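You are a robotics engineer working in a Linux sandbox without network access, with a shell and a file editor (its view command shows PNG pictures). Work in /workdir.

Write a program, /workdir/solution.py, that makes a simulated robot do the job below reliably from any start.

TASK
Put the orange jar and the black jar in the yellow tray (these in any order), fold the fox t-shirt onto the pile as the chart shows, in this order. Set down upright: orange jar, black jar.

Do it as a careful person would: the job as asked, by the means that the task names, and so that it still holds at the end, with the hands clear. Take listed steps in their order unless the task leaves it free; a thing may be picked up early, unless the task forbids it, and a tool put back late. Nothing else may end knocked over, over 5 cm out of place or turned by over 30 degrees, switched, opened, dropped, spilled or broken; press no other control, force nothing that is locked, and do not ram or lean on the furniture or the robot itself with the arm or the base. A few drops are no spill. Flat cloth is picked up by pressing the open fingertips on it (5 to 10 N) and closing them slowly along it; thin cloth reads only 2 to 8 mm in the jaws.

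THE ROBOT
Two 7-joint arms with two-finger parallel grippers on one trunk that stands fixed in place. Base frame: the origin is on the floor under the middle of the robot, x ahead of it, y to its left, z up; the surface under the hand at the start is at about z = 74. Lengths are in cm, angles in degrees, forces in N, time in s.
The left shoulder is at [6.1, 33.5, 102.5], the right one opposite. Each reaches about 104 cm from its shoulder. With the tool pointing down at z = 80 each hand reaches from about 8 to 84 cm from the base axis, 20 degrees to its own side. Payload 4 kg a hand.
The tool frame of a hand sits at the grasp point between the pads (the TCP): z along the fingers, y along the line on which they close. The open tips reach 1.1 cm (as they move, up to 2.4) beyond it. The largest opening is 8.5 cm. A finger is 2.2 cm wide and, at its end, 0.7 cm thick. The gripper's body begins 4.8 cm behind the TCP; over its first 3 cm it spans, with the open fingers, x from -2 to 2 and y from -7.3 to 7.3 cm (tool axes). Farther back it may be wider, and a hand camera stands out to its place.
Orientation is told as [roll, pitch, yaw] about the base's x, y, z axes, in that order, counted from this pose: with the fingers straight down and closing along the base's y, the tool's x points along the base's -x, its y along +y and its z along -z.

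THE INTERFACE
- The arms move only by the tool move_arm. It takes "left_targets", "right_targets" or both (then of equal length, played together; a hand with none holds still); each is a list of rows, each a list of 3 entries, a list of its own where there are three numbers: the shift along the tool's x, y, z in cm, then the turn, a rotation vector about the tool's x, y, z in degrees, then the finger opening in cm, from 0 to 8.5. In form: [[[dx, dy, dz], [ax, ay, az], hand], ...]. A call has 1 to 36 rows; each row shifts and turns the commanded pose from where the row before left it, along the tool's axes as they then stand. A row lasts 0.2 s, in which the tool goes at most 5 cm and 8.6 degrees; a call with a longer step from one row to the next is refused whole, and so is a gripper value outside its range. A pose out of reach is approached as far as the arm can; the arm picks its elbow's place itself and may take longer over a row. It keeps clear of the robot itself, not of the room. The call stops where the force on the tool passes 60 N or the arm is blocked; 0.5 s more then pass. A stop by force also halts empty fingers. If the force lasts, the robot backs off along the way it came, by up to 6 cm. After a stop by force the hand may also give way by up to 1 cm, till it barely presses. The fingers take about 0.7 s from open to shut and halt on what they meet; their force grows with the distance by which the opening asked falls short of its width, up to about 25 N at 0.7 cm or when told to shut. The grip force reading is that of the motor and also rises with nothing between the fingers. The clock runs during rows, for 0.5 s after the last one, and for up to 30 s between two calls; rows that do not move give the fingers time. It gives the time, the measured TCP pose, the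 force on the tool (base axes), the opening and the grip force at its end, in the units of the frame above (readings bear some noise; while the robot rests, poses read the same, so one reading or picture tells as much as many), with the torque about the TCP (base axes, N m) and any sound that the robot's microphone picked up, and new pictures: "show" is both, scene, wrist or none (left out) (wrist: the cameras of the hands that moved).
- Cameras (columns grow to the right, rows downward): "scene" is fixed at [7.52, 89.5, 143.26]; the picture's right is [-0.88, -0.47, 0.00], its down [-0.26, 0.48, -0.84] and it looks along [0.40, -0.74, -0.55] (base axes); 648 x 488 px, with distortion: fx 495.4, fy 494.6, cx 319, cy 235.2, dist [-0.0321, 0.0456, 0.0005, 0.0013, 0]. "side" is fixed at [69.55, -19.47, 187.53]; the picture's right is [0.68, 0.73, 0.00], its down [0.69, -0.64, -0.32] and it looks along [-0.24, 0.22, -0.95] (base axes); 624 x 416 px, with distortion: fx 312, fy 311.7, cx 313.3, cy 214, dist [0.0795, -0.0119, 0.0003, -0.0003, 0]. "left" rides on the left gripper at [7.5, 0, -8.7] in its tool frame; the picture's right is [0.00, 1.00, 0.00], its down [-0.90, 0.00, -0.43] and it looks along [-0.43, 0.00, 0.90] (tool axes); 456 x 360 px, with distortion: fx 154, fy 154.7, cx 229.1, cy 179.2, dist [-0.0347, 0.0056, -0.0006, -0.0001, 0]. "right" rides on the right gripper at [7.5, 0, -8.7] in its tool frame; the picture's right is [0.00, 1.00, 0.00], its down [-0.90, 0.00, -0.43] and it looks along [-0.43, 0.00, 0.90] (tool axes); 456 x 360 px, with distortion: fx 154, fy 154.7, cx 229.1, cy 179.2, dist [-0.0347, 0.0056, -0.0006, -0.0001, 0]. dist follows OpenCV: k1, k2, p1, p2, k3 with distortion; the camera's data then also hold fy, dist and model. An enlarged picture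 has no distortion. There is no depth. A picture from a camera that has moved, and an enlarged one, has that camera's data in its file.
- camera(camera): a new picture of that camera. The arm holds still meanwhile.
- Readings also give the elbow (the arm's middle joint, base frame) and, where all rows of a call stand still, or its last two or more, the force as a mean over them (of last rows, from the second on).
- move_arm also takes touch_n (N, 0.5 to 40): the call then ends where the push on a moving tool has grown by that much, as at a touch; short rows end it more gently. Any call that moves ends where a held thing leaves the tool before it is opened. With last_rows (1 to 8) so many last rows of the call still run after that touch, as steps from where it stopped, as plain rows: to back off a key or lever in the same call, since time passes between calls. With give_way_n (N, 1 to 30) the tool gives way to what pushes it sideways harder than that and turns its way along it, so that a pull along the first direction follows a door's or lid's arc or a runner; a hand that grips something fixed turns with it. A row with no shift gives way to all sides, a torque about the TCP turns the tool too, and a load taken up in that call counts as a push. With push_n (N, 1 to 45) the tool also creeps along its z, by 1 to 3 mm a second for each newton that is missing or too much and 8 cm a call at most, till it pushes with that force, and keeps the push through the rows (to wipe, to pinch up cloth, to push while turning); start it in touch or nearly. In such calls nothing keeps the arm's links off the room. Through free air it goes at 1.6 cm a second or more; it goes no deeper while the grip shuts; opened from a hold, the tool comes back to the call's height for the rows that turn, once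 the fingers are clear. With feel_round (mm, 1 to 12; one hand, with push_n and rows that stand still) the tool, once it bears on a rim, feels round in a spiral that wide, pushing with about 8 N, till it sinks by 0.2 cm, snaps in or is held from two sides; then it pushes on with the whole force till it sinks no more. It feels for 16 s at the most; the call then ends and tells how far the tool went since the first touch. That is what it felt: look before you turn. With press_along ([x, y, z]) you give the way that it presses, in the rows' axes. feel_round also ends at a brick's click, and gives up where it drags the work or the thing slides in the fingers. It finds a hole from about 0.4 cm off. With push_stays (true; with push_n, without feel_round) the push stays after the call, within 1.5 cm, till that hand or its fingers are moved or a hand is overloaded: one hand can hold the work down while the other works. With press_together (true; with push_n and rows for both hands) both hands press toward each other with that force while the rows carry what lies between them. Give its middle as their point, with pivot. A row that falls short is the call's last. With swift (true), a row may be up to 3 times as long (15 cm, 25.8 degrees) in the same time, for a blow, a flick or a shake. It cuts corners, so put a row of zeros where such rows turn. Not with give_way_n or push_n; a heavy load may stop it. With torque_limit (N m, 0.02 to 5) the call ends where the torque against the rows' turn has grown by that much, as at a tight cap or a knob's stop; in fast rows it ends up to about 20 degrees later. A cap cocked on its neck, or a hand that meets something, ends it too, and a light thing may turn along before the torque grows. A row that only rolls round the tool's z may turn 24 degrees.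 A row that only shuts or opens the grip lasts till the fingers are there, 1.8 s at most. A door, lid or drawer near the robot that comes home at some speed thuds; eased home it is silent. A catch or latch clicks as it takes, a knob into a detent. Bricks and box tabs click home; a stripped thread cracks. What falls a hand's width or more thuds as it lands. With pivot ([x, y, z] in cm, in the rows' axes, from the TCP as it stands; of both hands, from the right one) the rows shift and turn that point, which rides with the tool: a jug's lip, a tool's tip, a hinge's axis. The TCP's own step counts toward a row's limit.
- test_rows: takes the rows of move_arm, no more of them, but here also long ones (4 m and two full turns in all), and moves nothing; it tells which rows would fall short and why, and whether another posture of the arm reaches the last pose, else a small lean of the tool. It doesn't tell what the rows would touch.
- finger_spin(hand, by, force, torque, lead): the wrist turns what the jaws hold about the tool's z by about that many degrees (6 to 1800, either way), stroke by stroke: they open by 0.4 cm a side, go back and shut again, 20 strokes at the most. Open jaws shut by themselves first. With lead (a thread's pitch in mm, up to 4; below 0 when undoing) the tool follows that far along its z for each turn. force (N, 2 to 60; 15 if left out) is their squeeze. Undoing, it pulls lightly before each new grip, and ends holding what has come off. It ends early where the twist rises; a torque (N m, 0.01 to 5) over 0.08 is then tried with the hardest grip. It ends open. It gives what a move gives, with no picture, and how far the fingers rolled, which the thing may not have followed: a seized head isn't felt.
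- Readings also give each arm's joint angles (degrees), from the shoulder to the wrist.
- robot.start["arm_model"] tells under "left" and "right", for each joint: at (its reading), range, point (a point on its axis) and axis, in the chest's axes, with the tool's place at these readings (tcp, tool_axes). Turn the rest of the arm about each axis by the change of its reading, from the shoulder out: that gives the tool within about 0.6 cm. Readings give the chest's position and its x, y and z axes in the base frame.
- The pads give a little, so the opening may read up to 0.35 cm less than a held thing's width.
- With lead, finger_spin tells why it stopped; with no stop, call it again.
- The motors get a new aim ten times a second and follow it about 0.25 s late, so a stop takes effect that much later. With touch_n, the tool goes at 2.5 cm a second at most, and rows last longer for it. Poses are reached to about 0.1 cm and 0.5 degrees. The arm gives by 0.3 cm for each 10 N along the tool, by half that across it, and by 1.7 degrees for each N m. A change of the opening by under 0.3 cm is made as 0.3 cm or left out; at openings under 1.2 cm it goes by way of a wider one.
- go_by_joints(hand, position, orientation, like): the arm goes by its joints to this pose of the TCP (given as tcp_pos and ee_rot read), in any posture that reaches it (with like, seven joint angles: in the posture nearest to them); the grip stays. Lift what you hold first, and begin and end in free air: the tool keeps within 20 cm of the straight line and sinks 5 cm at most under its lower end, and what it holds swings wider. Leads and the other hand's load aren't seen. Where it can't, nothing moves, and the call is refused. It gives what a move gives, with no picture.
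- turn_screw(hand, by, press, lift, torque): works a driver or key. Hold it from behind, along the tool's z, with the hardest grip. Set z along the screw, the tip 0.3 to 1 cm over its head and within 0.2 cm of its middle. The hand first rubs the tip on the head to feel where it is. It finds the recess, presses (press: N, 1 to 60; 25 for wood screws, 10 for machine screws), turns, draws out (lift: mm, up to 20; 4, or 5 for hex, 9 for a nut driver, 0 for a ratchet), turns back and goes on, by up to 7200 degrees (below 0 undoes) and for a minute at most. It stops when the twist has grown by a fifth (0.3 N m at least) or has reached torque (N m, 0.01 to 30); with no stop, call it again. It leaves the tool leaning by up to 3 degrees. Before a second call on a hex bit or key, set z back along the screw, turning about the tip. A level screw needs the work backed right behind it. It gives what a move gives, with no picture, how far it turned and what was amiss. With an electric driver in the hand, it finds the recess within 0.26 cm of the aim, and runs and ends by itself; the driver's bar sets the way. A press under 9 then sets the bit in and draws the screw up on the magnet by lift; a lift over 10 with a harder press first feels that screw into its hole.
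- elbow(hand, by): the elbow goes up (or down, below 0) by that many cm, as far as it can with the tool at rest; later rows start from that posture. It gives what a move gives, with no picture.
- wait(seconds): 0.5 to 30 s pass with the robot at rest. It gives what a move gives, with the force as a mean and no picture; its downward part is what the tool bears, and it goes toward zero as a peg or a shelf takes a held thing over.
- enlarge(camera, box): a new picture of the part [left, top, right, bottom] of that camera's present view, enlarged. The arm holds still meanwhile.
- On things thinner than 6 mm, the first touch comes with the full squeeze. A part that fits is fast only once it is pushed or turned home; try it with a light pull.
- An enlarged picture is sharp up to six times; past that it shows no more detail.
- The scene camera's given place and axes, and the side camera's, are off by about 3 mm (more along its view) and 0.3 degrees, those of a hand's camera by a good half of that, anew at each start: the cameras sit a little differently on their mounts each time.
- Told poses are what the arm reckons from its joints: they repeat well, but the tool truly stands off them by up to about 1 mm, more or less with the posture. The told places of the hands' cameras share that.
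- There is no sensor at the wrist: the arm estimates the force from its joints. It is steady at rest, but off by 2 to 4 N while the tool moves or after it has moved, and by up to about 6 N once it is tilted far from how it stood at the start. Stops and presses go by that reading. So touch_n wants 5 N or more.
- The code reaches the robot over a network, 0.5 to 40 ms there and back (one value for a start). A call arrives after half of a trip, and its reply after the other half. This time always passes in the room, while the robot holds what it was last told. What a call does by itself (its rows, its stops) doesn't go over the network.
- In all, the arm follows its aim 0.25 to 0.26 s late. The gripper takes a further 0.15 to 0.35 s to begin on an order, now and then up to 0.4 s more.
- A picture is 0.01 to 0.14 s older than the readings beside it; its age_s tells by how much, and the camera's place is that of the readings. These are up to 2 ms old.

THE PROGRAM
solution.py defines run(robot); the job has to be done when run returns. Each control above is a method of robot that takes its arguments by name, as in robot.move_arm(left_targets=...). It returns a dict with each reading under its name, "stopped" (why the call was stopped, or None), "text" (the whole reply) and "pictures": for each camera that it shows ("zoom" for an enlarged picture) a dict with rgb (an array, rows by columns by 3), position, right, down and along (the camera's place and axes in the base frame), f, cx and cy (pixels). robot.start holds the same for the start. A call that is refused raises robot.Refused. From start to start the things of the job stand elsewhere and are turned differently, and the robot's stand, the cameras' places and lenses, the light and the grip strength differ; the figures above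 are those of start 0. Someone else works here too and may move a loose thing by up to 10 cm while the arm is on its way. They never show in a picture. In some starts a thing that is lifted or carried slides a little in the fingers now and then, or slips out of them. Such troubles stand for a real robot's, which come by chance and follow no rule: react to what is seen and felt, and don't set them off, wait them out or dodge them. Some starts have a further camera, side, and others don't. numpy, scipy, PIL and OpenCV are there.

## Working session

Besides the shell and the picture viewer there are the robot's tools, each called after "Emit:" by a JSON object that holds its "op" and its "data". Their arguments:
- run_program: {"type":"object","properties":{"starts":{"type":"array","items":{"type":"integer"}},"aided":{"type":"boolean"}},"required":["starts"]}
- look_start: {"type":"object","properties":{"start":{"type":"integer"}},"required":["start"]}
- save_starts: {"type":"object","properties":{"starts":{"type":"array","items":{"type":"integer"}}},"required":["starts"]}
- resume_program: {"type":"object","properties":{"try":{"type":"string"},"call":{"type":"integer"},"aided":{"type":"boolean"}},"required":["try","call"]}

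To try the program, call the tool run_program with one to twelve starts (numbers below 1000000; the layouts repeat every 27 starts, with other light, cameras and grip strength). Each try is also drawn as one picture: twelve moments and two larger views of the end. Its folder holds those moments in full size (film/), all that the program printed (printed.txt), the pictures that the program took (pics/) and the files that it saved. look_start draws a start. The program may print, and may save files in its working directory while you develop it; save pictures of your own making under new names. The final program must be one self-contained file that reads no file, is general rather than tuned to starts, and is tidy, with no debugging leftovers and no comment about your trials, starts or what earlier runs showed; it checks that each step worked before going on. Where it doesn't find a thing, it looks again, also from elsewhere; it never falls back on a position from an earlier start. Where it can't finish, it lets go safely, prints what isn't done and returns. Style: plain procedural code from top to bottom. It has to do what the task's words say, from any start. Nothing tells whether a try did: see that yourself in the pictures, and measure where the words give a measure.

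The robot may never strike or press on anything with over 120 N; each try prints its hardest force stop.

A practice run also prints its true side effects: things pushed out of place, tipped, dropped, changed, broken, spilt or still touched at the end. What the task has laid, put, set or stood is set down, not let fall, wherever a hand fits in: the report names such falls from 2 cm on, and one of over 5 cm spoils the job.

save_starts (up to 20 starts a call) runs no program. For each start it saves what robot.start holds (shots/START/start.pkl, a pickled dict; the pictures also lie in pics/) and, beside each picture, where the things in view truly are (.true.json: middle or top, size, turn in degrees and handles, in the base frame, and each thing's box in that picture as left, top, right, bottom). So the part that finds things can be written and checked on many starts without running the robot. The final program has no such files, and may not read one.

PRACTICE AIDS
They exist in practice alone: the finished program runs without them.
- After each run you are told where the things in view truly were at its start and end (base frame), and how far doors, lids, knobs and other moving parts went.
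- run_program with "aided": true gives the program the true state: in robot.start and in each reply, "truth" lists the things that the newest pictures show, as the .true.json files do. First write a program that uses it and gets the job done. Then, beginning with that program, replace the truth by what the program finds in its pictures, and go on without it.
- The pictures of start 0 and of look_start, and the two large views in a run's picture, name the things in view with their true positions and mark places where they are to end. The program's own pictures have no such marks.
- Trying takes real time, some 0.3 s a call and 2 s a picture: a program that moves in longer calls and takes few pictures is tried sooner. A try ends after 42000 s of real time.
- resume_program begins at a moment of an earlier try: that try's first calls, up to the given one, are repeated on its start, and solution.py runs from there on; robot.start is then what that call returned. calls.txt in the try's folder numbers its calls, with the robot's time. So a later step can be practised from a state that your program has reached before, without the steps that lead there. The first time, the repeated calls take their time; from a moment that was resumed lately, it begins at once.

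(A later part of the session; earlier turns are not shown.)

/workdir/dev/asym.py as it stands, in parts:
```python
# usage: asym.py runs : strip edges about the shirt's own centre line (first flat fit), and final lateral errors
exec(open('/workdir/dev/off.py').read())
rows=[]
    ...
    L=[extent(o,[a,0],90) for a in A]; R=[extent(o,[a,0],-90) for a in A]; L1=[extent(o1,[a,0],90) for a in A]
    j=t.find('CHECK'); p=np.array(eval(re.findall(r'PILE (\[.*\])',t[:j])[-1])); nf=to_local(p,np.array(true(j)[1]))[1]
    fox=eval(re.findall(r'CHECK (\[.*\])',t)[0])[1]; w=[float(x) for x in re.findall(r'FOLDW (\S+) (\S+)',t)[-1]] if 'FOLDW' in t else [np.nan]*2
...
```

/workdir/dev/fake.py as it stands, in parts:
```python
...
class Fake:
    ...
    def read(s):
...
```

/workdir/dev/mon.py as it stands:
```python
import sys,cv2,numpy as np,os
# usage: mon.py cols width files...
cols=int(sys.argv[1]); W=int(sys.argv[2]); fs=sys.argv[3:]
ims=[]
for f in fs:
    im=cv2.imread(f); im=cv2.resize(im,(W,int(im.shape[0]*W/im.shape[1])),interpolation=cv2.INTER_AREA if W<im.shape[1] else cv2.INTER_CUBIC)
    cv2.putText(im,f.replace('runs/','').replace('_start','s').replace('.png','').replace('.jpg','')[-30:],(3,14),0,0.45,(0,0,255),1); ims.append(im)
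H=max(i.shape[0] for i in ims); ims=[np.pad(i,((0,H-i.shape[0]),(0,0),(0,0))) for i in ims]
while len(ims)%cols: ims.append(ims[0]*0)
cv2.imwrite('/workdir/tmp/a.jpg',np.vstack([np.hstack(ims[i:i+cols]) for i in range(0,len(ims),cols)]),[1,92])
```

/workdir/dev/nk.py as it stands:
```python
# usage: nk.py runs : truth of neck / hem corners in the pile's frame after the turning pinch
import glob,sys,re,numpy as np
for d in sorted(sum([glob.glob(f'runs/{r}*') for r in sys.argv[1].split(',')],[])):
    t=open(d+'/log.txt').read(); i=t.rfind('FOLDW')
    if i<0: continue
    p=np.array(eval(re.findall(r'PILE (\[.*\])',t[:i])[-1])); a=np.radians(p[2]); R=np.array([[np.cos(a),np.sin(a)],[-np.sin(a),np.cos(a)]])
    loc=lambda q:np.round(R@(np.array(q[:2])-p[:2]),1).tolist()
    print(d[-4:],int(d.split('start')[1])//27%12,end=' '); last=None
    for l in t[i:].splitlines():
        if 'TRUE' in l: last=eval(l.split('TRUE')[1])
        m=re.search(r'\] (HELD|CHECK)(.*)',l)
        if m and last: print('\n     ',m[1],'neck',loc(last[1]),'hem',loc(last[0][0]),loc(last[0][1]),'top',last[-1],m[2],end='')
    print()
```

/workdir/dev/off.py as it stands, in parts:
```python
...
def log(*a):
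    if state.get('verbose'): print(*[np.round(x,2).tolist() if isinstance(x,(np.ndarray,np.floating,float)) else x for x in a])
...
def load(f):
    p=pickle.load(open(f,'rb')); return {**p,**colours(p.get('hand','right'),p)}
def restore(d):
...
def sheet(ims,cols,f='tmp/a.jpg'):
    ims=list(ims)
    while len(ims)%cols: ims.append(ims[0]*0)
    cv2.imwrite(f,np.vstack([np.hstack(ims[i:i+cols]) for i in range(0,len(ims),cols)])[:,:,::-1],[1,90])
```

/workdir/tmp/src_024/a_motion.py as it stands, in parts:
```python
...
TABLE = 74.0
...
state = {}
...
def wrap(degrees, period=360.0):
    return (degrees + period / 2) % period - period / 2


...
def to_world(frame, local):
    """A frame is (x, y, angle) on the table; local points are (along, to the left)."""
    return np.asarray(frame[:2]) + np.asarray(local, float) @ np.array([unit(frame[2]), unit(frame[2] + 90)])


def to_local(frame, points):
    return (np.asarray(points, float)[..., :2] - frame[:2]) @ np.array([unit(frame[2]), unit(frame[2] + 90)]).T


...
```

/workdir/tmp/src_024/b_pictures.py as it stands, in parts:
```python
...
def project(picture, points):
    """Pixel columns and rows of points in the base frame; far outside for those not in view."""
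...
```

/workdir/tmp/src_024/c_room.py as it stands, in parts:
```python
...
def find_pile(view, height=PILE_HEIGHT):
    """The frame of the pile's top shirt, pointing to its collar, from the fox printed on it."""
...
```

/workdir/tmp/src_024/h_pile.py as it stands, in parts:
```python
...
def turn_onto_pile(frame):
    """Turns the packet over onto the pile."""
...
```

Emit:
{"op": "run_program", "data": {"starts": [2955,2988,3008,3041,3057,3102,3105,3145,3162,3207,3221,3255], "aided": true}}

```text
start 2955: the program ran to its end; ended at 260 s after 140 calls; force stops 0; side effects: none; picture: runs/024_start2955/film.png
truly, at the start (base frame, cm): orange jar middle [38.1, 40.3, 76.6], turned -88.0 degrees; jar tray top [60.2, 38.0, 74.4], turned -86.0 degrees; black jar middle [44.8, 31.8, 76.6], turned -106.0 degrees; fox t-shirt middle [79.7, -36.5, 77.6], its own corners (two of the hem, then the upper outer ends) [[72.1, -38.5, 74.2], [78.8, -35.6, 74.2], [86.7, -44.1, 74.1], [72.2, -29.9, 74.1]], the middle of its top edge [88.0, -35.5, 74.5], 19% lying open; folded shirt middle [45.8, -31.6, 77.1], turned -114.0 degrees; folded shirt middle [46.8, -31.2, 75.0], turned -117.0 degrees; yellow tray middle [60.2, 38.0, 75.2], turned -86.0 degrees
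truly, at the end (base frame, cm): orange jar middle [60.2, 41.5, 77.0], turned 175.0 degrees; jar tray top [60.2, 38.0, 74.4], turned -86.0 degrees; black jar middle [60.5, 34.2, 77.0], turned -6.0 degrees; fox t-shirt middle [44.5, -31.4, 79.6], its own corners (two of the hem, then the upper outer ends) [[55.2, -32.9, 78.5], [50.5, -36.8, 78.7], [44.2, -33.1, 78.7], [45.5, -31.3, 79.7]], the middle of its top edge [55.0, -36.3, 78.3], 27% lying open; folded shirt middle [45.8, -31.6, 77.1], turned -114.0 degrees; folded shirt middle [46.8, -31.2, 75.0], turned -117.0 degrees; yellow tray middle [60.2, 38.0, 75.2], turned -86.0 degrees

start 2988: the program ran to its end; ended at 251 s after 143 calls; force stops 0; side effects: none; picture: runs/024_start2988/film.png
truly, at the start (base frame, cm): orange jar middle [37.9, 48.6, 76.6], turned -83.0 degrees; jar tray top [60.9, 34.9, 74.4], turned -115.0 degrees; black jar middle [46.0, 35.8, 76.6], turned -64.0 degrees; fox t-shirt middle [78.3, -37.7, 77.6], its own corners (two of the hem, then the upper outer ends) [[70.4, -37.7, 74.2], [77.6, -36.6, 74.2], [83.0, -47.0, 74.1], [72.8, -29.4, 74.1]], the middle of its top edge [86.5, -39.0, 74.5], 20% lying open; folded shirt middle [47.4, -38.6, 77.1], turned -106.0 degrees; yellow tray middle [60.9, 34.9, 75.2], turned -115.0 degrees; folded shirt middle [48.4, -38.5, 75.0], turned -108.0 degrees
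truly, at the end (base frame, cm): orange jar middle [62.1, 37.5, 77.0], turned 136.0 degrees; jar tray top [60.9, 34.9, 74.4], turned -115.0 degrees; black jar middle [59.5, 31.5, 77.0], turned -28.0 degrees; fox t-shirt middle [46.0, -38.9, 79.5], its own corners (two of the hem, then the upper outer ends) [[57.3, -37.9, 78.7], [55.5, -45.7, 78.8], [48.6, -43.2, 79.4], [47.2, -37.8, 78.8]], the middle of its top edge [56.3, -42.9, 78.6], 26% lying open; folded shirt middle [47.4, -38.6, 77.1], turned -106.0 degrees; folded shirt middle [48.4, -38.5, 75.0], turned -108.0 degrees; yellow tray middle [60.9, 34.9, 75.2], turned -115.0 degrees

start 3008: the program ran to its end; ended at 253 s after 137 calls; force stops 0; side effects: none; picture: runs/024_start3008/film.png
truly, at the start (base frame, cm): orange jar middle [41.4, 47.8, 76.6], turned -81.0 degrees; jar tray top [56.9, 34.8, 74.4], turned -84.0 degrees; black jar middle [42.8, 35.3, 76.6], turned -108.0 degrees; fox t-shirt middle [76.6, -35.1, 77.6], its own corners (two of the hem, then the upper outer ends) [[69.3, -38.1, 74.2], [75.5, -34.3, 74.2], [84.5, -41.7, 74.1], [68.3, -29.5, 74.1]], the middle of its top edge [84.7, -33.0, 74.5], 19% lying open; yellow tray middle [56.9, 34.8, 75.2], turned -84.0 degrees; folded shirt middle [47.0, -33.1, 77.1], turned -80.0 degrees; folded shirt middle [48.1, -31.9, 75.0], turned -83.0 degrees
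truly, at the end (base frame, cm): orange jar middle [56.8, 37.9, 77.0], turned 173.0 degrees; jar tray top [56.9, 34.8, 74.4], turned -84.0 degrees; black jar middle [57.5, 30.8, 77.0], turned -15.0 degrees; fox t-shirt middle [45.1, -33.7, 79.5], its own corners (two of the hem, then the upper outer ends) [[53.5, -26.6, 78.6], [52.8, -34.3, 78.4], [50.4, -33.5, 79.7], [44.9, -34.5, 80.1]], the middle of its top edge [56.8, -31.6, 78.3], 27% lying open; folded shirt middle [47.0, -33.1, 77.1], turned -80.0 degrees; folded shirt middle [48.1, -31.9, 75.0], turned -83.0 degrees; yellow tray middle [56.9, 34.8, 75.2], turned -84.0 degrees

start 3041: the program ran to its end; ended at 257 s after 140 calls; force stops 0; side effects: none; picture: runs/024_start3041/film.png
truly, at the start (base frame, cm): orange jar middle [40.8, 40.1, 76.6], turned -78.0 degrees; jar tray top [60.6, 42.4, 74.4], turned -116.0 degrees; black jar middle [46.2, 30.2, 76.6], turned -75.0 degrees; fox t-shirt middle [77.4, -45.2, 77.6], its own corners (two of the hem, then the upper outer ends) [[69.9, -47.6, 74.2], [76.4, -44.3, 74.2], [84.7, -52.5, 74.1], [69.6, -39.0, 74.1]], the middle of its top edge [85.6, -43.8, 74.5], 20% lying open; yellow tray middle [60.6, 42.4, 75.2], turned -116.0 degrees; folded shirt middle [48.2, -37.8, 77.1], turned -79.0 degrees; folded shirt middle [49.2, -36.5, 75.0], turned -82.0 degrees
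truly, at the end (base frame, cm): orange jar middle [58.9, 38.9, 77.0], turned -21.0 degrees; jar tray top [60.6, 42.4, 74.4], turned -116.0 degrees; black jar middle [62.6, 45.8, 77.0], turned 177.0 degrees; fox t-shirt middle [46.7, -38.1, 79.5], its own corners (two of the hem, then the upper outer ends) [[55.1, -32.0, 78.9], [54.4, -40.1, 78.4], [48.1, -39.3, 78.7], [51.2, -43.0, 79.7]], the middle of its top edge [58.6, -36.3, 78.3], 27% lying open; folded shirt middle [48.2, -37.8, 77.1], turned -79.0 degrees; folded shirt middle [49.2, -36.5, 75.0], turned -82.0 degrees; yellow tray middle [60.6, 42.4, 75.2], turned -116.0 degrees

start 3057: the program ran to its end; ended at 249 s after 148 calls; force stops 0; side effects: none; picture: runs/024_start3057/film.png
truly, at the start (base frame, cm): orange jar middle [38.2, 62.0, 76.6], turned -103.0 degrees; jar tray top [58.1, 49.7, 74.4], turned -119.0 degrees; black jar middle [42.5, 51.2, 76.6], turned -103.0 degrees; fox t-shirt middle [73.4, -16.1, 77.6], its own corners (two of the hem, then the upper outer ends) [[66.0, -13.2, 74.2], [73.2, -14.8, 74.2], [74.5, -26.4, 74.1], [71.3, -6.3, 74.1]], the middle of its top edge [80.6, -20.2, 74.5], 19% lying open; yellow tray middle [58.1, 49.7, 75.2], turned -119.0 degrees; folded shirt middle [42.2, -24.3, 77.1], turned -86.0 degrees; folded shirt middle [43.4, -23.7, 75.0], turned -89.0 degrees
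truly, at the end (base frame, cm): orange jar middle [59.8, 52.8, 77.0], turned 96.0 degrees; jar tray top [58.1, 49.7, 74.4], turned -119.0 degrees; black jar middle [56.2, 46.4, 77.0], turned -71.0 degrees; fox t-shirt middle [41.2, -24.1, 79.6], its own corners (two of the hem, then the upper outer ends) [[49.5, -20.1, 78.5], [50.5, -30.9, 79.0], [43.3, -28.7, 79.5], [41.6, -21.1, 80.0]], the middle of its top edge [53.1, -22.0, 78.3], 27% lying open; folded shirt middle [42.2, -24.3, 77.1], turned -86.0 degrees; folded shirt middle [43.4, -23.7, 75.0], turned -89.0 degrees; yellow tray middle [58.1, 49.7, 75.2], turned -119.0 degrees

start 3102: the program ran to its end; ended at 326 s after 178 calls; force stops 0; side effects: none; picture: runs/024_start3102/film.png
truly, at the start (base frame, cm): orange jar middle [29.0, 33.0, 76.6], turned -98.0 degrees; jar tray top [51.7, 18.7, 74.4], turned -99.0 degrees; black jar middle [32.1, 25.2, 76.6], turned -82.0 degrees; fox t-shirt middle [64.8, -49.0, 77.6], its own corners (two of the hem, then the upper outer ends) [[56.9, -49.4, 74.2], [64.0, -47.9, 74.2], [70.0, -57.9, 74.1], [58.8, -41.0, 74.1]], the middle of its top edge [73.1, -49.7, 74.5], 20% lying open; yellow tray middle [51.7, 18.7, 75.2], turned -99.0 degrees; folded shirt middle [37.0, -41.7, 77.1], turned -65.0 degrees; folded shirt middle [37.7, -41.1, 75.0], turned -67.0 degrees
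truly, at the end (base frame, cm): orange jar middle [52.3, 22.8, 77.0], turned 164.0 degrees; jar tray top [51.7, 18.9, 74.4], turned -98.0 degrees; black jar middle [51.2, 15.7, 77.0], turned 127.0 degrees; fox t-shirt middle [35.8, -42.8, 79.5], its own corners (two of the hem, then the upper outer ends) [[42.3, -34.8, 78.4], [44.6, -43.0, 78.8], [40.9, -46.3, 79.1], [37.3, -39.3, 78.9]], the middle of its top edge [47.1, -39.2, 78.3], 27% lying open; folded shirt middle [37.0, -41.7, 77.1], turned -65.0 degrees; folded shirt middle [37.7, -41.1, 75.0], turned -67.0 degrees; yellow tray middle [51.7, 18.9, 75.2], turned -98.0 degrees; folding chart middle [79.7, -9.3, 87.3], turned -98.0 degrees

start 3105: the program ran to its end; ended at 257 s after 143 calls; force stops 0; side effects: none; picture: runs/024_start3105/film.png
truly, at the start (base frame, cm): orange jar middle [36.1, 47.5, 76.6], turned -117.0 degrees; jar tray top [55.8, 47.4, 74.4], turned -103.0 degrees; black jar middle [40.8, 39.0, 76.6], turned -89.0 degrees; fox t-shirt middle [71.7, -37.6, 77.6], its own corners (two of the hem, then the upper outer ends) [[64.4, -34.6, 74.2], [71.5, -36.3, 74.2], [72.7, -47.9, 74.1], [69.7, -27.9, 74.1]], the middle of its top edge [78.9, -41.8, 74.5], 19% lying open; yellow tray middle [55.8, 47.4, 75.2], turned -103.0 degrees
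truly, at the end (base frame, cm): orange jar middle [55.2, 44.0, 77.0], turned -65.0 degrees; jar tray top [55.8, 47.4, 74.4], turned -103.0 degrees; black jar middle [56.9, 51.5, 77.0], turned 178.0 degrees; fox t-shirt middle [38.4, -46.8, 79.5], its own corners (two of the hem, then the upper outer ends) [[49.2, -42.8, 78.7], [47.0, -52.2, 78.9], [39.0, -51.0, 79.6], [38.7, -45.9, 79.6]], the middle of its top edge [49.5, -48.7, 78.3], 27% lying open; folded shirt middle [39.0, -46.5, 77.1], turned -100.0 degrees; yellow tray middle [55.8, 47.4, 75.2], turned -103.0 degrees; folded shirt middle [40.0, -46.7, 75.0], turned -102.0 degrees

start 3145: the program ran to its end; ended at 253 s after 136 calls; force stops 0; side effects: none; picture: runs/024_start3145/film.png
truly, at the start (base frame, cm): orange jar middle [34.4, 46.4, 76.6], turned -99.0 degrees; jar tray top [53.4, 46.4, 74.4], turned -70.0 degrees; black jar middle [41.0, 38.5, 76.6], turned -73.0 degrees; fox t-shirt middle [73.0, -31.1, 77.6], its own corners (two of the hem, then the upper outer ends) [[65.2, -32.1, 74.2], [72.2, -30.0, 74.2], [79.0, -39.6, 74.1], [66.5, -23.5, 74.1]], the middle of its top edge [81.4, -31.2, 74.5], 19% lying open; yellow tray middle [53.4, 46.4, 75.2], turned -70.0 degrees; folded shirt middle [40.2, -37.5, 77.1], turned -94.0 degrees; folded shirt middle [41.2, -37.6, 75.0], turned -96.0 degrees
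truly, at the end (base frame, cm): orange jar middle [52.2, 49.4, 77.0], turned 167.0 degrees; jar tray top [53.4, 46.4, 74.4], turned -70.0 degrees; black jar middle [54.6, 42.6, 77.0], turned 28.0 degrees; fox t-shirt middle [38.6, -37.4, 79.6], its own corners (two of the hem, then the upper outer ends) [[48.7, -35.0, 78.4], [47.0, -42.7, 78.8], [38.8, -41.9, 79.1], [37.9, -37.1, 80.2]], the middle of its top edge [50.2, -38.1, 78.3], 25% lying open; folded shirt middle [40.2, -37.5, 77.1], turned -94.0 degrees; folded shirt middle [41.2, -37.6, 75.0], turned -96.0 degrees; yellow tray middle [53.4, 46.4, 75.2], turned -70.0 degrees

start 3162: the program ran to its end; ended at 250 s after 141 calls; force stops 0; side effects: none; picture: runs/024_start3162/film.png
truly, at the start (base frame, cm): orange jar middle [34.2, 33.7, 76.6], turned -88.0 degrees; jar tray top [53.2, 26.6, 74.4], turned -117.0 degrees; black jar middle [39.2, 27.5, 76.6], turned -74.0 degrees; fox t-shirt middle [71.6, -41.9, 77.6], its own corners (two of the hem, then the upper outer ends) [[63.7, -42.0, 74.2], [70.9, -40.8, 74.2], [76.4, -51.1, 74.1], [66.0, -33.6, 74.1]], the middle of its top edge [79.9, -43.0, 74.5], 19% lying open; yellow tray middle [53.2, 26.6, 75.2], turned -117.0 degrees; folded shirt middle [38.6, -37.8, 77.1], turned -95.0 degrees; folded shirt middle [39.6, -38.0, 75.0], turned -98.0 degrees
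truly, at the end (base frame, cm): orange jar middle [51.6, 23.3, 77.0], turned -24.0 degrees; jar tray top [53.2, 26.6, 74.4], turned -117.0 degrees; black jar middle [55.0, 30.2, 77.0], turned 165.0 degrees; fox t-shirt middle [36.2, -37.5, 79.5], its own corners (two of the hem, then the upper outer ends) [[45.9, -34.9, 78.6], [43.7, -43.7, 79.0], [37.6, -42.7, 80.0], [36.5, -34.8, 79.8]], the middle of its top edge [48.2, -37.9, 78.3], 26% lying open; folded shirt middle [38.6, -37.8, 77.1], turned -95.0 degrees; yellow tray middle [53.2, 26.6, 75.2], turned -117.0 degrees; folded shirt middle [39.6, -38.0, 75.0], turned -98.0 degrees

start 3207: the program ran to its end; ended at 252 s after 137 calls; force stops 0; side effects: none; picture: runs/024_start3207/film.png
truly, at the start (base frame, cm): orange jar middle [33.5, 34.8, 76.6], turned -93.0 degrees; jar tray top [55.3, 34.1, 74.4], turned -71.0 degrees; black jar middle [38.8, 26.0, 76.6], turned -110.0 degrees; fox t-shirt middle [70.5, -51.0, 77.6], its own corners (two of the hem, then the upper outer ends) [[62.6, -50.3, 74.2], [69.9, -49.9, 74.2], [74.4, -60.7, 74.1], [65.8, -42.3, 74.1]], the middle of its top edge [78.6, -53.0, 74.5], 20% lying open; yellow tray middle [55.3, 34.1, 75.2], turned -71.0 degrees; folded shirt middle [41.0, -40.4, 77.1], turned -68.0 degrees; folded shirt middle [41.7, -39.6, 75.0], turned -70.0 degrees
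truly, at the end (base frame, cm): orange jar middle [54.2, 37.4, 77.0], turned -168.0 degrees; jar tray top [55.3, 34.1, 74.4], turned -71.0 degrees; black jar middle [56.4, 30.7, 77.0], turned 11.0 degrees; fox t-shirt middle [38.6, -41.8, 79.5], its own corners (two of the hem, then the upper outer ends) [[46.0, -35.3, 78.7], [46.4, -38.8, 78.5], [40.2, -44.6, 79.1], [36.8, -39.4, 79.4]], the middle of its top edge [49.7, -37.9, 78.3], 25% lying open; folded shirt middle [41.0, -40.4, 77.1], turned -68.0 degrees; yellow tray middle [55.3, 34.1, 75.2], turned -71.0 degrees; folded shirt middle [41.7, -39.6, 75.0], turned -70.0 degrees

start 3221: the program ran to its end; ended at 248 s after 143 calls; force stops 0; side effects: none; picture: runs/024_start3221/film.png
truly, at the start (base frame, cm): orange jar middle [41.2, 57.2, 76.6], turned -80.0 degrees; jar tray top [57.6, 55.0, 74.4], turned -71.0 degrees; black jar middle [43.7, 48.6, 76.6], turned -93.0 degrees; fox t-shirt middle [73.7, -29.8, 77.6], its own corners (two of the hem, then the upper outer ends) [[66.3, -27.0, 74.2], [73.5, -28.5, 74.2], [74.9, -40.1, 74.1], [71.5, -20.1, 74.1]], the middle of its top edge [81.0, -33.8, 74.5], 20% lying open; yellow tray middle [57.6, 55.0, 75.2], turned -71.0 degrees; folded shirt middle [46.2, -18.1, 77.1], turned -100.0 degrees; folded shirt middle [47.1, -18.3, 75.0], turned -103.0 degrees
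truly, at the end (base frame, cm): orange jar middle [56.3, 58.8, 77.0], turned 171.0 degrees; jar tray top [57.6, 55.0, 74.4], turned -71.0 degrees; black jar middle [58.8, 51.5, 77.0], turned -45.0 degrees; fox t-shirt middle [44.9, -17.7, 79.5], its own corners (two of the hem, then the upper outer ends) [[54.7, -16.9, 78.4], [52.1, -23.1, 78.5], [44.7, -21.6, 79.1], [45.2, -16.7, 79.5]], the middle of its top edge [56.9, -19.7, 78.3], 27% lying open; folded shirt middle [46.1, -18.1, 77.1], turned -100.0 degrees; folded shirt middle [47.1, -18.3, 75.0], turned -103.0 degrees; yellow tray middle [57.6, 55.0, 75.2], turned -71.0 degrees

start 3255: the program ran to its end; ended at 251 s after 139 calls; force stops 0; side effects: none; picture: runs/024_start3255/film.png
truly, at the start (base frame, cm): orange jar middle [34.6, 39.9, 76.6], turned -103.0 degrees; jar tray top [57.6, 38.3, 74.4], turned -109.0 degrees; black jar middle [37.0, 33.2, 76.6], turned -98.0 degrees; fox t-shirt middle [66.4, -47.2, 77.6], its own corners (two of the hem, then the upper outer ends) [[58.5, -47.8, 74.2], [65.6, -46.1, 74.2], [71.9, -56.0, 74.1], [60.2, -39.4, 74.1]], the middle of its top edge [74.7, -47.7, 74.5], 20% lying open; yellow tray middle [57.6, 38.3, 75.2], turned -109.0 degrees; folded shirt middle [39.8, -33.9, 77.1], turned -91.0 degrees; folded shirt middle [40.8, -33.7, 75.0], turned -93.0 degrees
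truly, at the end (base frame, cm): orange jar middle [56.7, 34.8, 77.0], turned -45.0 degrees; jar tray top [57.6, 38.3, 74.4], turned -109.0 degrees; black jar middle [58.6, 41.4, 77.0], turned -166.0 degrees; fox t-shirt middle [36.9, -34.6, 79.7], its own corners (two of the hem, then the upper outer ends) [[48.2, -30.3, 78.8], [45.5, -36.5, 78.8], [41.6, -37.6, 80.2], [36.2, -33.0, 80.0]], the middle of its top edge [47.8, -33.7, 78.4], 23% lying open; folded shirt middle [39.8, -33.9, 77.1], turned -91.0 degrees; folded shirt middle [40.8, -33.7, 75.0], turned -93.0 degrees; yellow tray middle [57.6, 38.3, 75.2], turned -109.0 degrees
```

```bash
cd /workdir; python3 dev/nk.py 024 | awk 'NR%4!=0' | cut -c1-120; python3 dev/asym.py 024; python3 dev/stg.py 024 BOX:0,PACKET,CHECK:1 "[24,15,15]" 280 3 "[0.5,0.85,0.9]"
```

```text
2955 1 
      HELD neck [9.7, -0.8] hem [8.7, 2.5] [6.1, -3.0] top 83.2 
      CHECK neck [9.9, -0.6] hem [8.9, 2.6] [6.2, -2.9] top 82.4  [1.08, -0.37] 1.24 0.44
2988 2 
      HELD neck [9.1, -1.5] hem [8.9, 3.4] [9.4, -4.4] top 83.1 
      CHECK neck [9.3, -1.5] hem [9.0, 3.4] [9.5, -4.5] top 82.3  [0.64, -1.52] -1.31 0.18
3008 3 
      HELD neck [10.3, -0.3] hem [7.8, 5.2] [5.7, -2.0] top 83.3 
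      CHECK neck [10.0, -0.2] hem [7.7, 5.3] [5.6, -2.1] top 82.5  [1.01, -0.1] -0.41 0.96
3041 4 
      HELD neck [10.2, -0.6] hem [7.8, 4.1] [5.5, -3.6] top 83.4 
      CHECK neck [10.3, -0.7] hem [7.8, 4.1] [5.5, -3.6] top 81.9  [1.24, 0.06] 2.04 0.59
3057 5 
      HELD neck [10.6, 1.5] hem [7.1, 3.6] [7.4, -7.2] top 83.2 
      CHECK neck [10.7, 1.4] hem [7.2, 3.6] [7.5, -7.3] top 82.1  [2.19, 1.34] 6.76 0.64
3102 6 
      HELD neck [10.0, -1.9] hem [7.0, 3.8] [5.7, -4.3] top 83.3 
      CHECK neck [9.4, -2.1] hem [7.0, 3.5] [5.5, -4.4] top 82.1  [1.29, -1.24] -5.08 0.74
3105 7 
      HELD neck [10.2, -0.4] hem [9.1, 5.1] [8.6, -4.3] top 82.6 
      CHECK neck [10.4, -0.5] hem [9.2, 5.1] [8.7, -4.3] top 82.4  [1.87, -0.65] 1.24 0.13
3145 8 
      HELD neck [9.4, 0.2] hem [8.1, 3.3] [6.5, -4.4] top 83.7 
      CHECK neck [9.5, 0.2] hem [8.2, 3.3] [6.6, -4.4] top 82.5  [1.1, 0.55] 2.28 0.52
3162 9 
      HELD neck [9.5, 0.7] hem [6.9, 3.4] [5.4, -5.0] top 83.8 
      CHECK neck [9.2, 0.5] hem [6.9, 3.3] [5.4, -5.0] top 82.5  [0.82, 0.76] 5.72 1.15
3207 10 
      HELD neck [8.4, -1.3] hem [6.2, 2.5] [5.2, -0.8] top 83.9 
      CHECK neck [8.3, -1.2] hem [6.2, 2.5] [5.2, -0.8] top 82.5  [0.26, -1.03] 4.66 1.02
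3221 11 
      HELD neck [10.0, -0.2] hem [7.7, 2.4] [6.0, -3.8] top 83.6 
      CHECK neck [10.1, -0.0] hem [7.7, 2.4] [6.0, -3.8] top 83.1  [2.29, 1.0] 2.29 -0.29
3255 0 
      HELD neck [7.8, 0.7] hem [8.4, 3.8] [5.5, -2.1] top 83.9 
      CHECK neck [7.8, 0.3] hem [8.4, 3.6] [5.4, -2.3] top 82.9  [-0.35, -0.42] -0.41 1.46
2955 L [9.7 8.9 8.7 8.7 7.9] R [7.9 8.1 8.4 8.5 8.8] neck strip  0.1 packet -0.7 pile -0.6 fox -0.4 boxturn -2.9
2988 L [9.  9.  9.2 8.7 7.2] R [7.4 8.  8.  8.7 8.7] neck strip -0.7 packet -1.3 pile -1.5 fox -1.5 boxturn  0.1
3008 L [8.7 8.6 8.9 9.1 8.5] R [7.9 8.4 8.5 8.3 7.7] neck strip -0.7 packet -0.7 pile -0.2 fox -0.1 boxturn  1.2
3041 L [9.2 9.1 9.1 8.9 8.5] R [7.6 7.9 8.1 8.3 8.5] neck strip  0.1 packet -0.6 pile -0.7 fox  0.1 boxturn  2.0
3057 L [8.7 8.4 8.4 7.9 7.2] R [8.5 8.9 9.3 9.5 9.5] neck strip  0.2 packet  0.0 pile  1.4 fox  1.3 boxturn -0.9
3102 L [8.7 8.9 9.4 8.9 8.6] R [8.  7.6 7.7 8.  8. ] neck strip -1.1 packet -1.6 pile -2.1 fox -1.2 boxturn  1.9
3105 L [8.6 8.9 9.1 9.3 8.2] R [8.6 8.8 8.7 8.5 8.2] neck strip -0.1 packet -0.1 pile -0.5 fox -0.7 boxturn -0.3
3145 L [7.9 7.8 8.2 8.3 8.4] R [8.5 8.4 8.8 8.9 8.8] neck strip -0.2 packet -0.3 pile  0.2 fox  0.6 boxturn -0.5
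3162 L [8.2 8.2 8.  8.5 9.4] R [9.2 8.8 9.  8.5 8. ] neck strip -0.3 packet  0.2 pile  0.5 fox  0.8 boxturn -1.6
3207 L [9.2 9.  9.1 8.9 8.6] R [7.6 7.6 7.9 8.  7.8] neck strip -0.3 packet -0.9 pile -1.2 fox -1.0 boxturn  2.2
3221 L [8.6 8.4 8.4 7.8 6.9] R [8.4 8.6 9.  9.3 9.5] neck strip -0.0 packet -0.3 pile -0.0 fox  1.0 boxturn -2.3
3255 L [8.7 8.7 8.9 8.9 8.7] R [7.7 7.5 7.7 8.3 6.7] neck strip  0.0 packet -0.3 pile  0.3 fox -0.4 boxturn  2.2
mean [ 8.8  8.7  8.8  8.7  8.2  8.1  8.2  8.4  8.6  8.3 -0.3 -0.5 -0.4 -0.1
  8.7  8.6  8.7  8.7  8.1]
std  [0.4 0.4 0.4 0.4 0.7 0.5 0.5 0.5 0.4 0.7 0.4 0.5 0.9 0.9 0.5 0.5 0.5 0.6
 0.9]
[[1.   0.91 0.78]
 [0.91 1.   0.87]
 [0.78 0.87 1.  ]]
```

View /workdir/tmp/a.jpg

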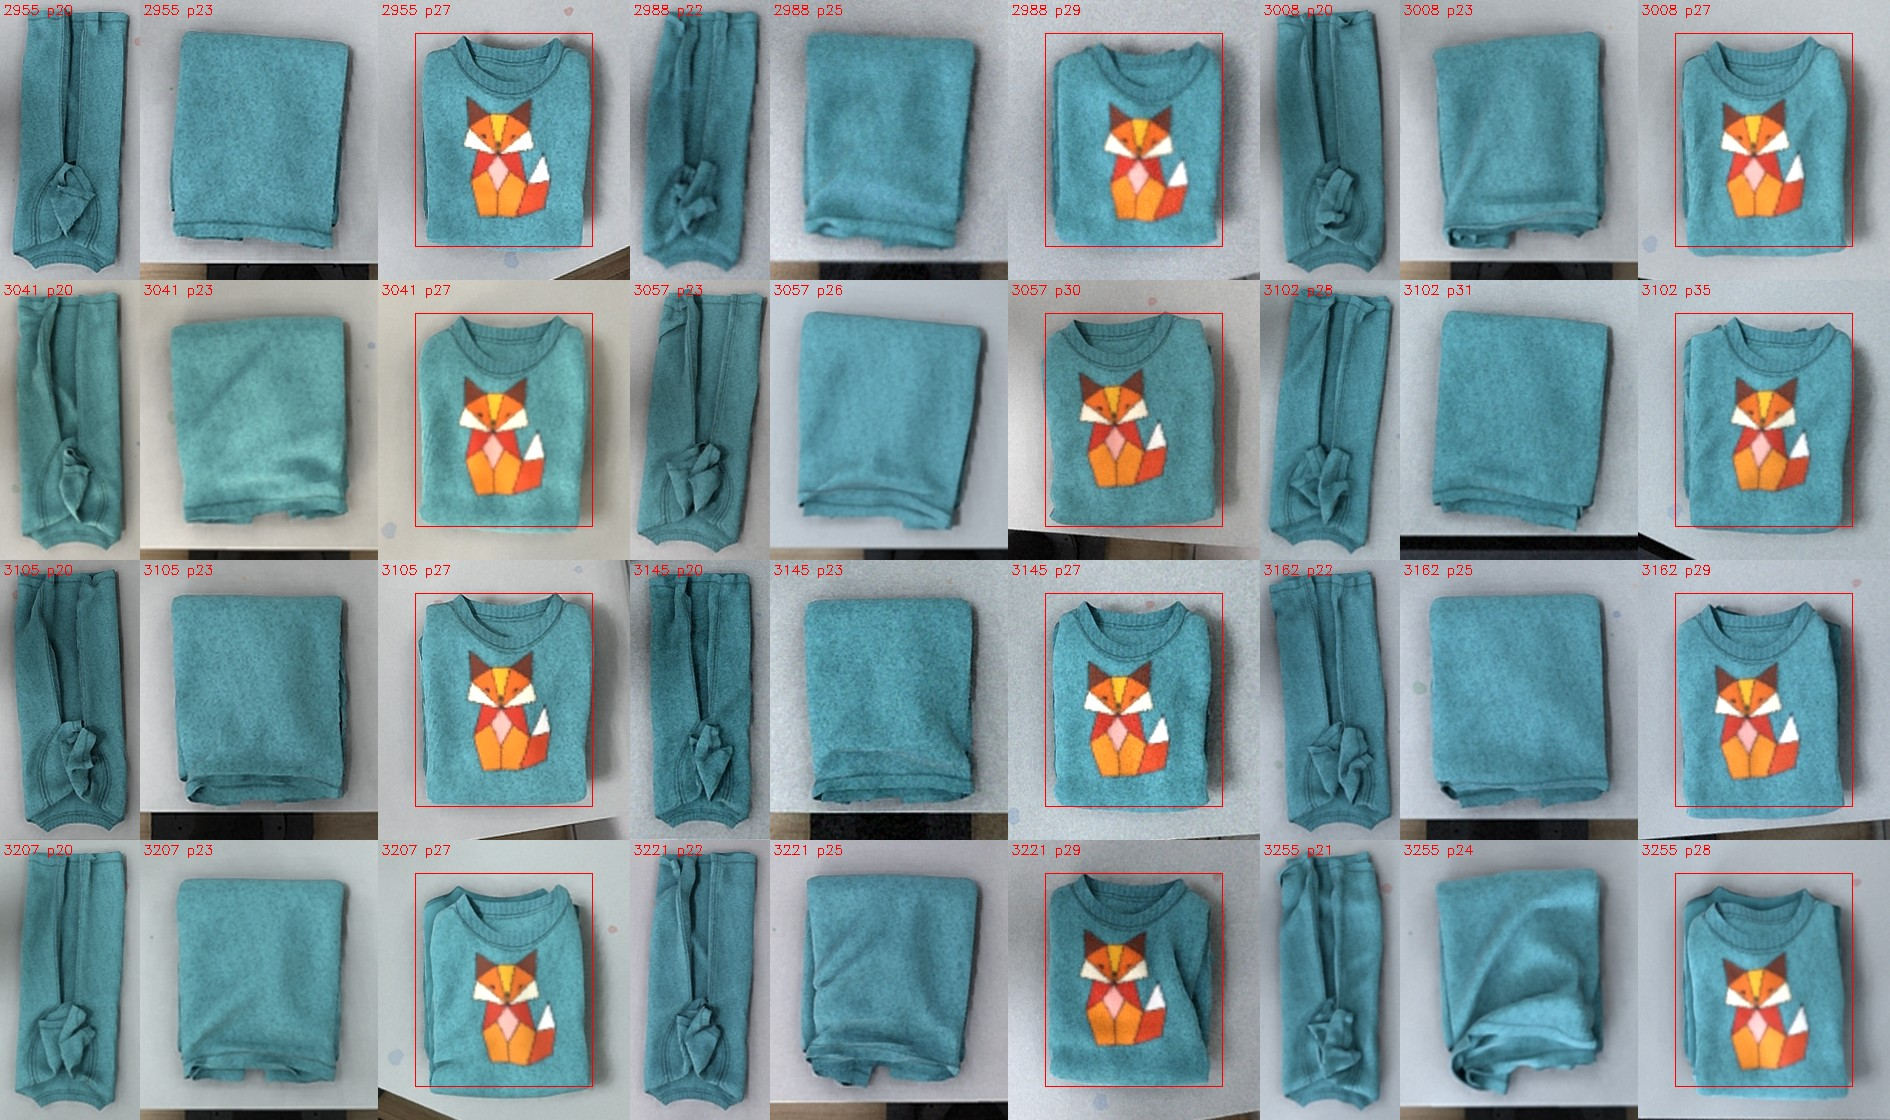

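```bash
cd /workdir && python3 dev/hem.py 024 6 && cp tmp/a.jpg tmp/b.jpg; for d in runs/024*; do grep TRUE $d/log.txt | tail -1 | awk '{printf "%s ", $NF}'; done; echo; for d in runs/024*; do echo ${d##*start} $(grep -h -E "FOLDW|STAGE|FIT|APART" $d/log.txt | sed -E 's/^\[[^]]*\] //; s/FIT \[.*\]/FIT/'); done; python3 dev/mon.py 6 310 runs/024*/p*_end_scene.jpg
```

```text
81.6] 81.6] 81.8] 81.4] 81.5] 81.5] 81.8] 81.8] 81.6] 81.9] 82.0] 82.1] 
2955 STAGE 281.52 24.3 147.09 STAGE 453.0 38.5 132.47 APART 43.67 STAGE 976.72 48.92 113.11 APART 28.49 STAGE 1434.64 50.25 137.42 FIT 0.38999998569488525 FOLDW 0.59 0.66 FOLDW 0.59 0.66
2988 STAGE 284.32 24.04 121.05 STAGE 516.16 39.01 128.34 APART 43.8 STAGE 955.56 48.93 115.94 APART 28.07 STAGE 1379.32 48.96 139.8 FIT 0.4000000059604645 FOLDW 0.65 0.68 FOLDW 0.65 0.68
3008 STAGE 289.48 24.12 142.75 STAGE 519.32 39.75 136.02 APART 43.69 STAGE 975.12 47.75 121.29 APART 27.48 STAGE 1397.32 49.8 46.63 FIT 0.38999998569488525 FOLDW 0.66 0.63 FOLDW 0.66 0.63
3041 STAGE 286.12 24.01 150.02 STAGE 414.76 31.64 127.81 APART 42.85 STAGE 877.8 45.21 59.12 APART 28.92 STAGE 1398.0 50.56 131.95 FIT 0.5400000214576721 FOLDW 0.6 0.65 FOLDW 0.6 0.65
3057 STAGE 284.04 24.14 111.89 STAGE 496.64 37.44 126.75 APART 41.78 STAGE 907.12 45.39 57.78 APART 27.82 STAGE 1391.12 49.27 137.63 FIT 0.4300000071525574 FOLDW 0.72 0.64 FOLDW 0.72 0.64
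3102 STAGE 285.16 24.02 124.48 STAGE 419.16 31.96 127.37 APART 42.74 STAGE 901.4 46.11 57.76 APART 28.17 STAGE 1347.8 49.33 131.05 FIT 0.6000000238418579 FOLDW 0.72 0.67 FOLDW 0.72 0.67
3105 STAGE 291.44 24.4 100.39 STAGE 481.6 38.97 131.46 APART 43.78 STAGE 977.32 48.72 57.75 APART 29.54 STAGE 1410.64 49.79 43.7 FIT 0.3799999952316284 FOLDW 0.76 0.68 FOLDW 0.76 0.68
3145 STAGE 283.88 23.99 140.07 STAGE 512.76 38.89 134.79 APART 43.55 STAGE 942.76 48.66 62.59 APART 28.22 STAGE 1358.64 49.13 141.78 FIT 0.550000011920929 FOLDW 0.84 0.84 FOLDW 0.84 0.84
3162 STAGE 287.6 24.19 122.51 STAGE 526.88 38.85 125.57 APART 42.88 STAGE 927.6 46.56 57.81 APART 29.51 STAGE 1362.56 49.5 144.7 FIT 0.5099999904632568 FOLDW 0.72 0.6 FOLDW 0.72 0.6
3207 STAGE 282.04 23.88 116.35 STAGE 523.2 38.73 116.7 APART 43.14 STAGE 892.28 43.67 49.09 APART 26.68 STAGE 1362.16 49.15 138.13 FIT 0.550000011920929 FOLDW 0.68 0.72 FOLDW 0.68 0.72
3221 STAGE 286.4 24.12 101.96 STAGE 485.28 39.74 112.18 APART 43.55 STAGE 963.72 48.92 53.65 APART 29.39 STAGE 1400.32 49.45 140.58 FIT 0.44999998807907104 FOLDW 0.54 0.61 FOLDW 0.54 0.61
3255 STAGE 285.16 24.0 126.87 STAGE 512.72 38.37 116.3 APART 43.54 STAGE 953.68 48.83 49.98 APART 27.47 STAGE 1334.6 48.27 140.04 FIT 0.75 FOLDW 0.72 0.68 FOLDW 0.72 0.68
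```

View /workdir/tmp/b.jpg

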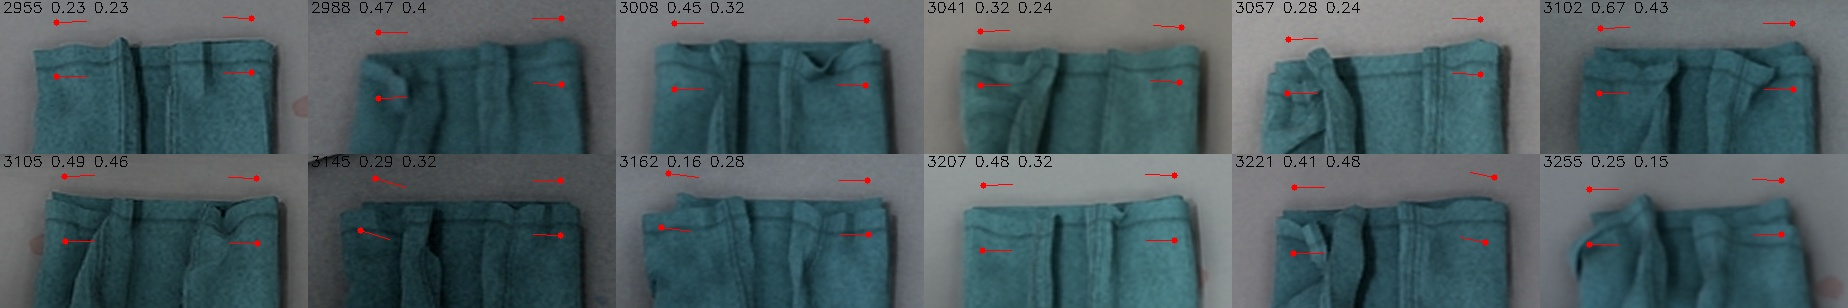

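View /workdir/tmp/a.jpg

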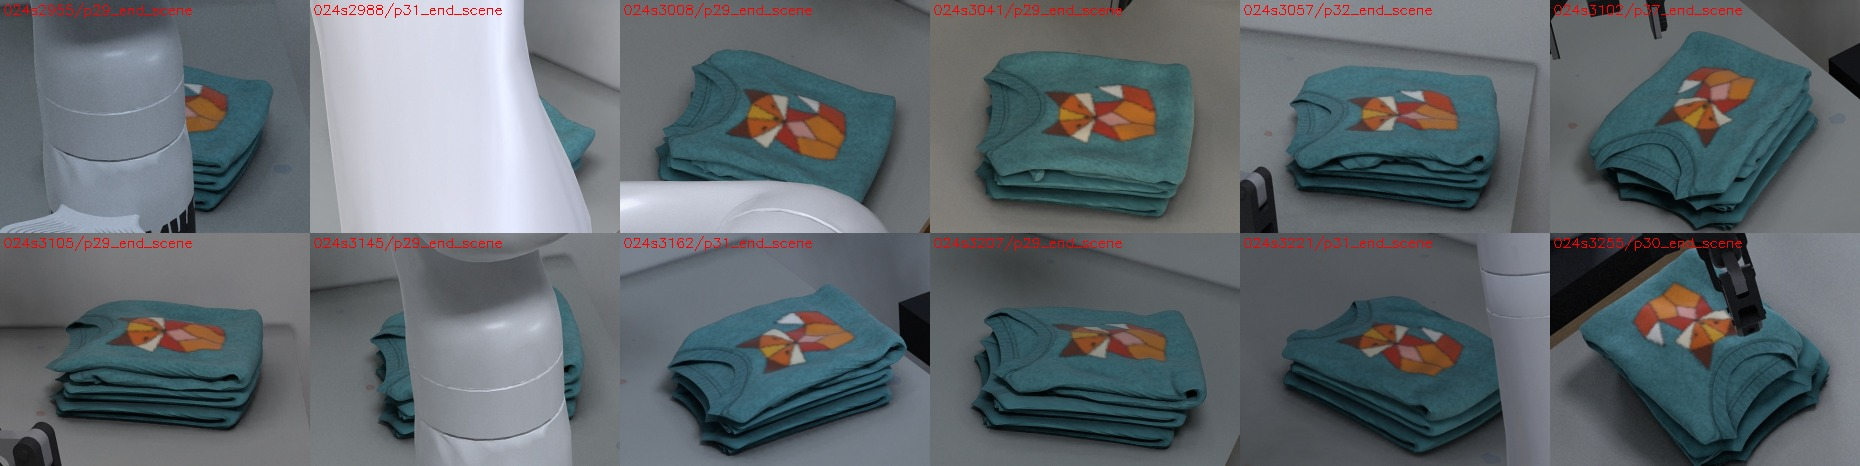

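```bash
cd /workdir; cat > dev/held.py <<'E'
exec(open('/workdir/dev/off.py').read())
out=[]
for d in sorted(glob.glob('runs/'+sys.argv[1]+'*')):
    restore(d); t=open(d+'/log.txt').read(); i=t.find('HELD')
    state['pile']=p=np.array(eval(re.findall(r'PILE (\[.*\])',t[:i])[-1]))
    v=load(sorted(glob.glob(d+'/p*turn_onto_pile.pkl'))[0])
    size=300;R=15
    g=(size/2-np.indices((size,size)))*2*R/size; xy=to_world(p,np.dstack(g))
    im=cv2.remap(v['rgb'],project(v,np.dstack([xy,g[0]*0+TABLE+7.3])).astype(np.float32),None,cv2.INTER_CUBIC)
    out.append(im)
    w={**v,**v['whole']}
    top=find_pile(w,7.3)
    print(d[-4:],None if top is None else (to_local(p,top).round(1),round(wrap(top[2]-p[2]),1)),re.findall(r'CHECK (.*)',t)[0])
sheet(out,6)
E
python3 dev/held.py 024
```

```text
2955 (array([ 2.4, -0.8]), np.float64(-4.3)) [1.08, -0.37] 1.24 0.44
2988 (array([ 1.6, -1.8]), np.float64(-7.3)) [0.64, -1.52] -1.31 0.18
3008 (array([ 2. , -1.4]), np.float64(-13.8)) [1.01, -0.1] -0.41 0.96
3041 (array([2.2, 0.2]), np.float64(12.7)) [1.24, 0.06] 2.04 0.59
3057 (array([2.1, 1. ]), np.float64(5.5)) [2.19, 1.34] 6.76 0.64
3102 (array([ 1.9, -1.1]), np.float64(-8.1)) [1.29, -1.24] -5.08 0.74
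3105 (array([ 2.3, -1.6]), np.float64(-9.6)) [1.87, -0.65] 1.24 0.13
3145 (array([ 1.6, -0.2]), np.float64(-0.9)) [1.1, 0.55] 2.28 0.52
3162 (array([1.2, 1.3]), np.float64(18.9)) [0.82, 0.76] 5.72 1.15
3207 (array([ 0.9, -0.8]), np.float64(11.1)) [0.26, -1.03] 4.66 1.02
3221 None [2.29, 1.0] 2.29 -0.29
3255 (array([ 1.1, -0.4]), np.float64(-4.3)) [-0.35, -0.42] -0.41 1.46
```

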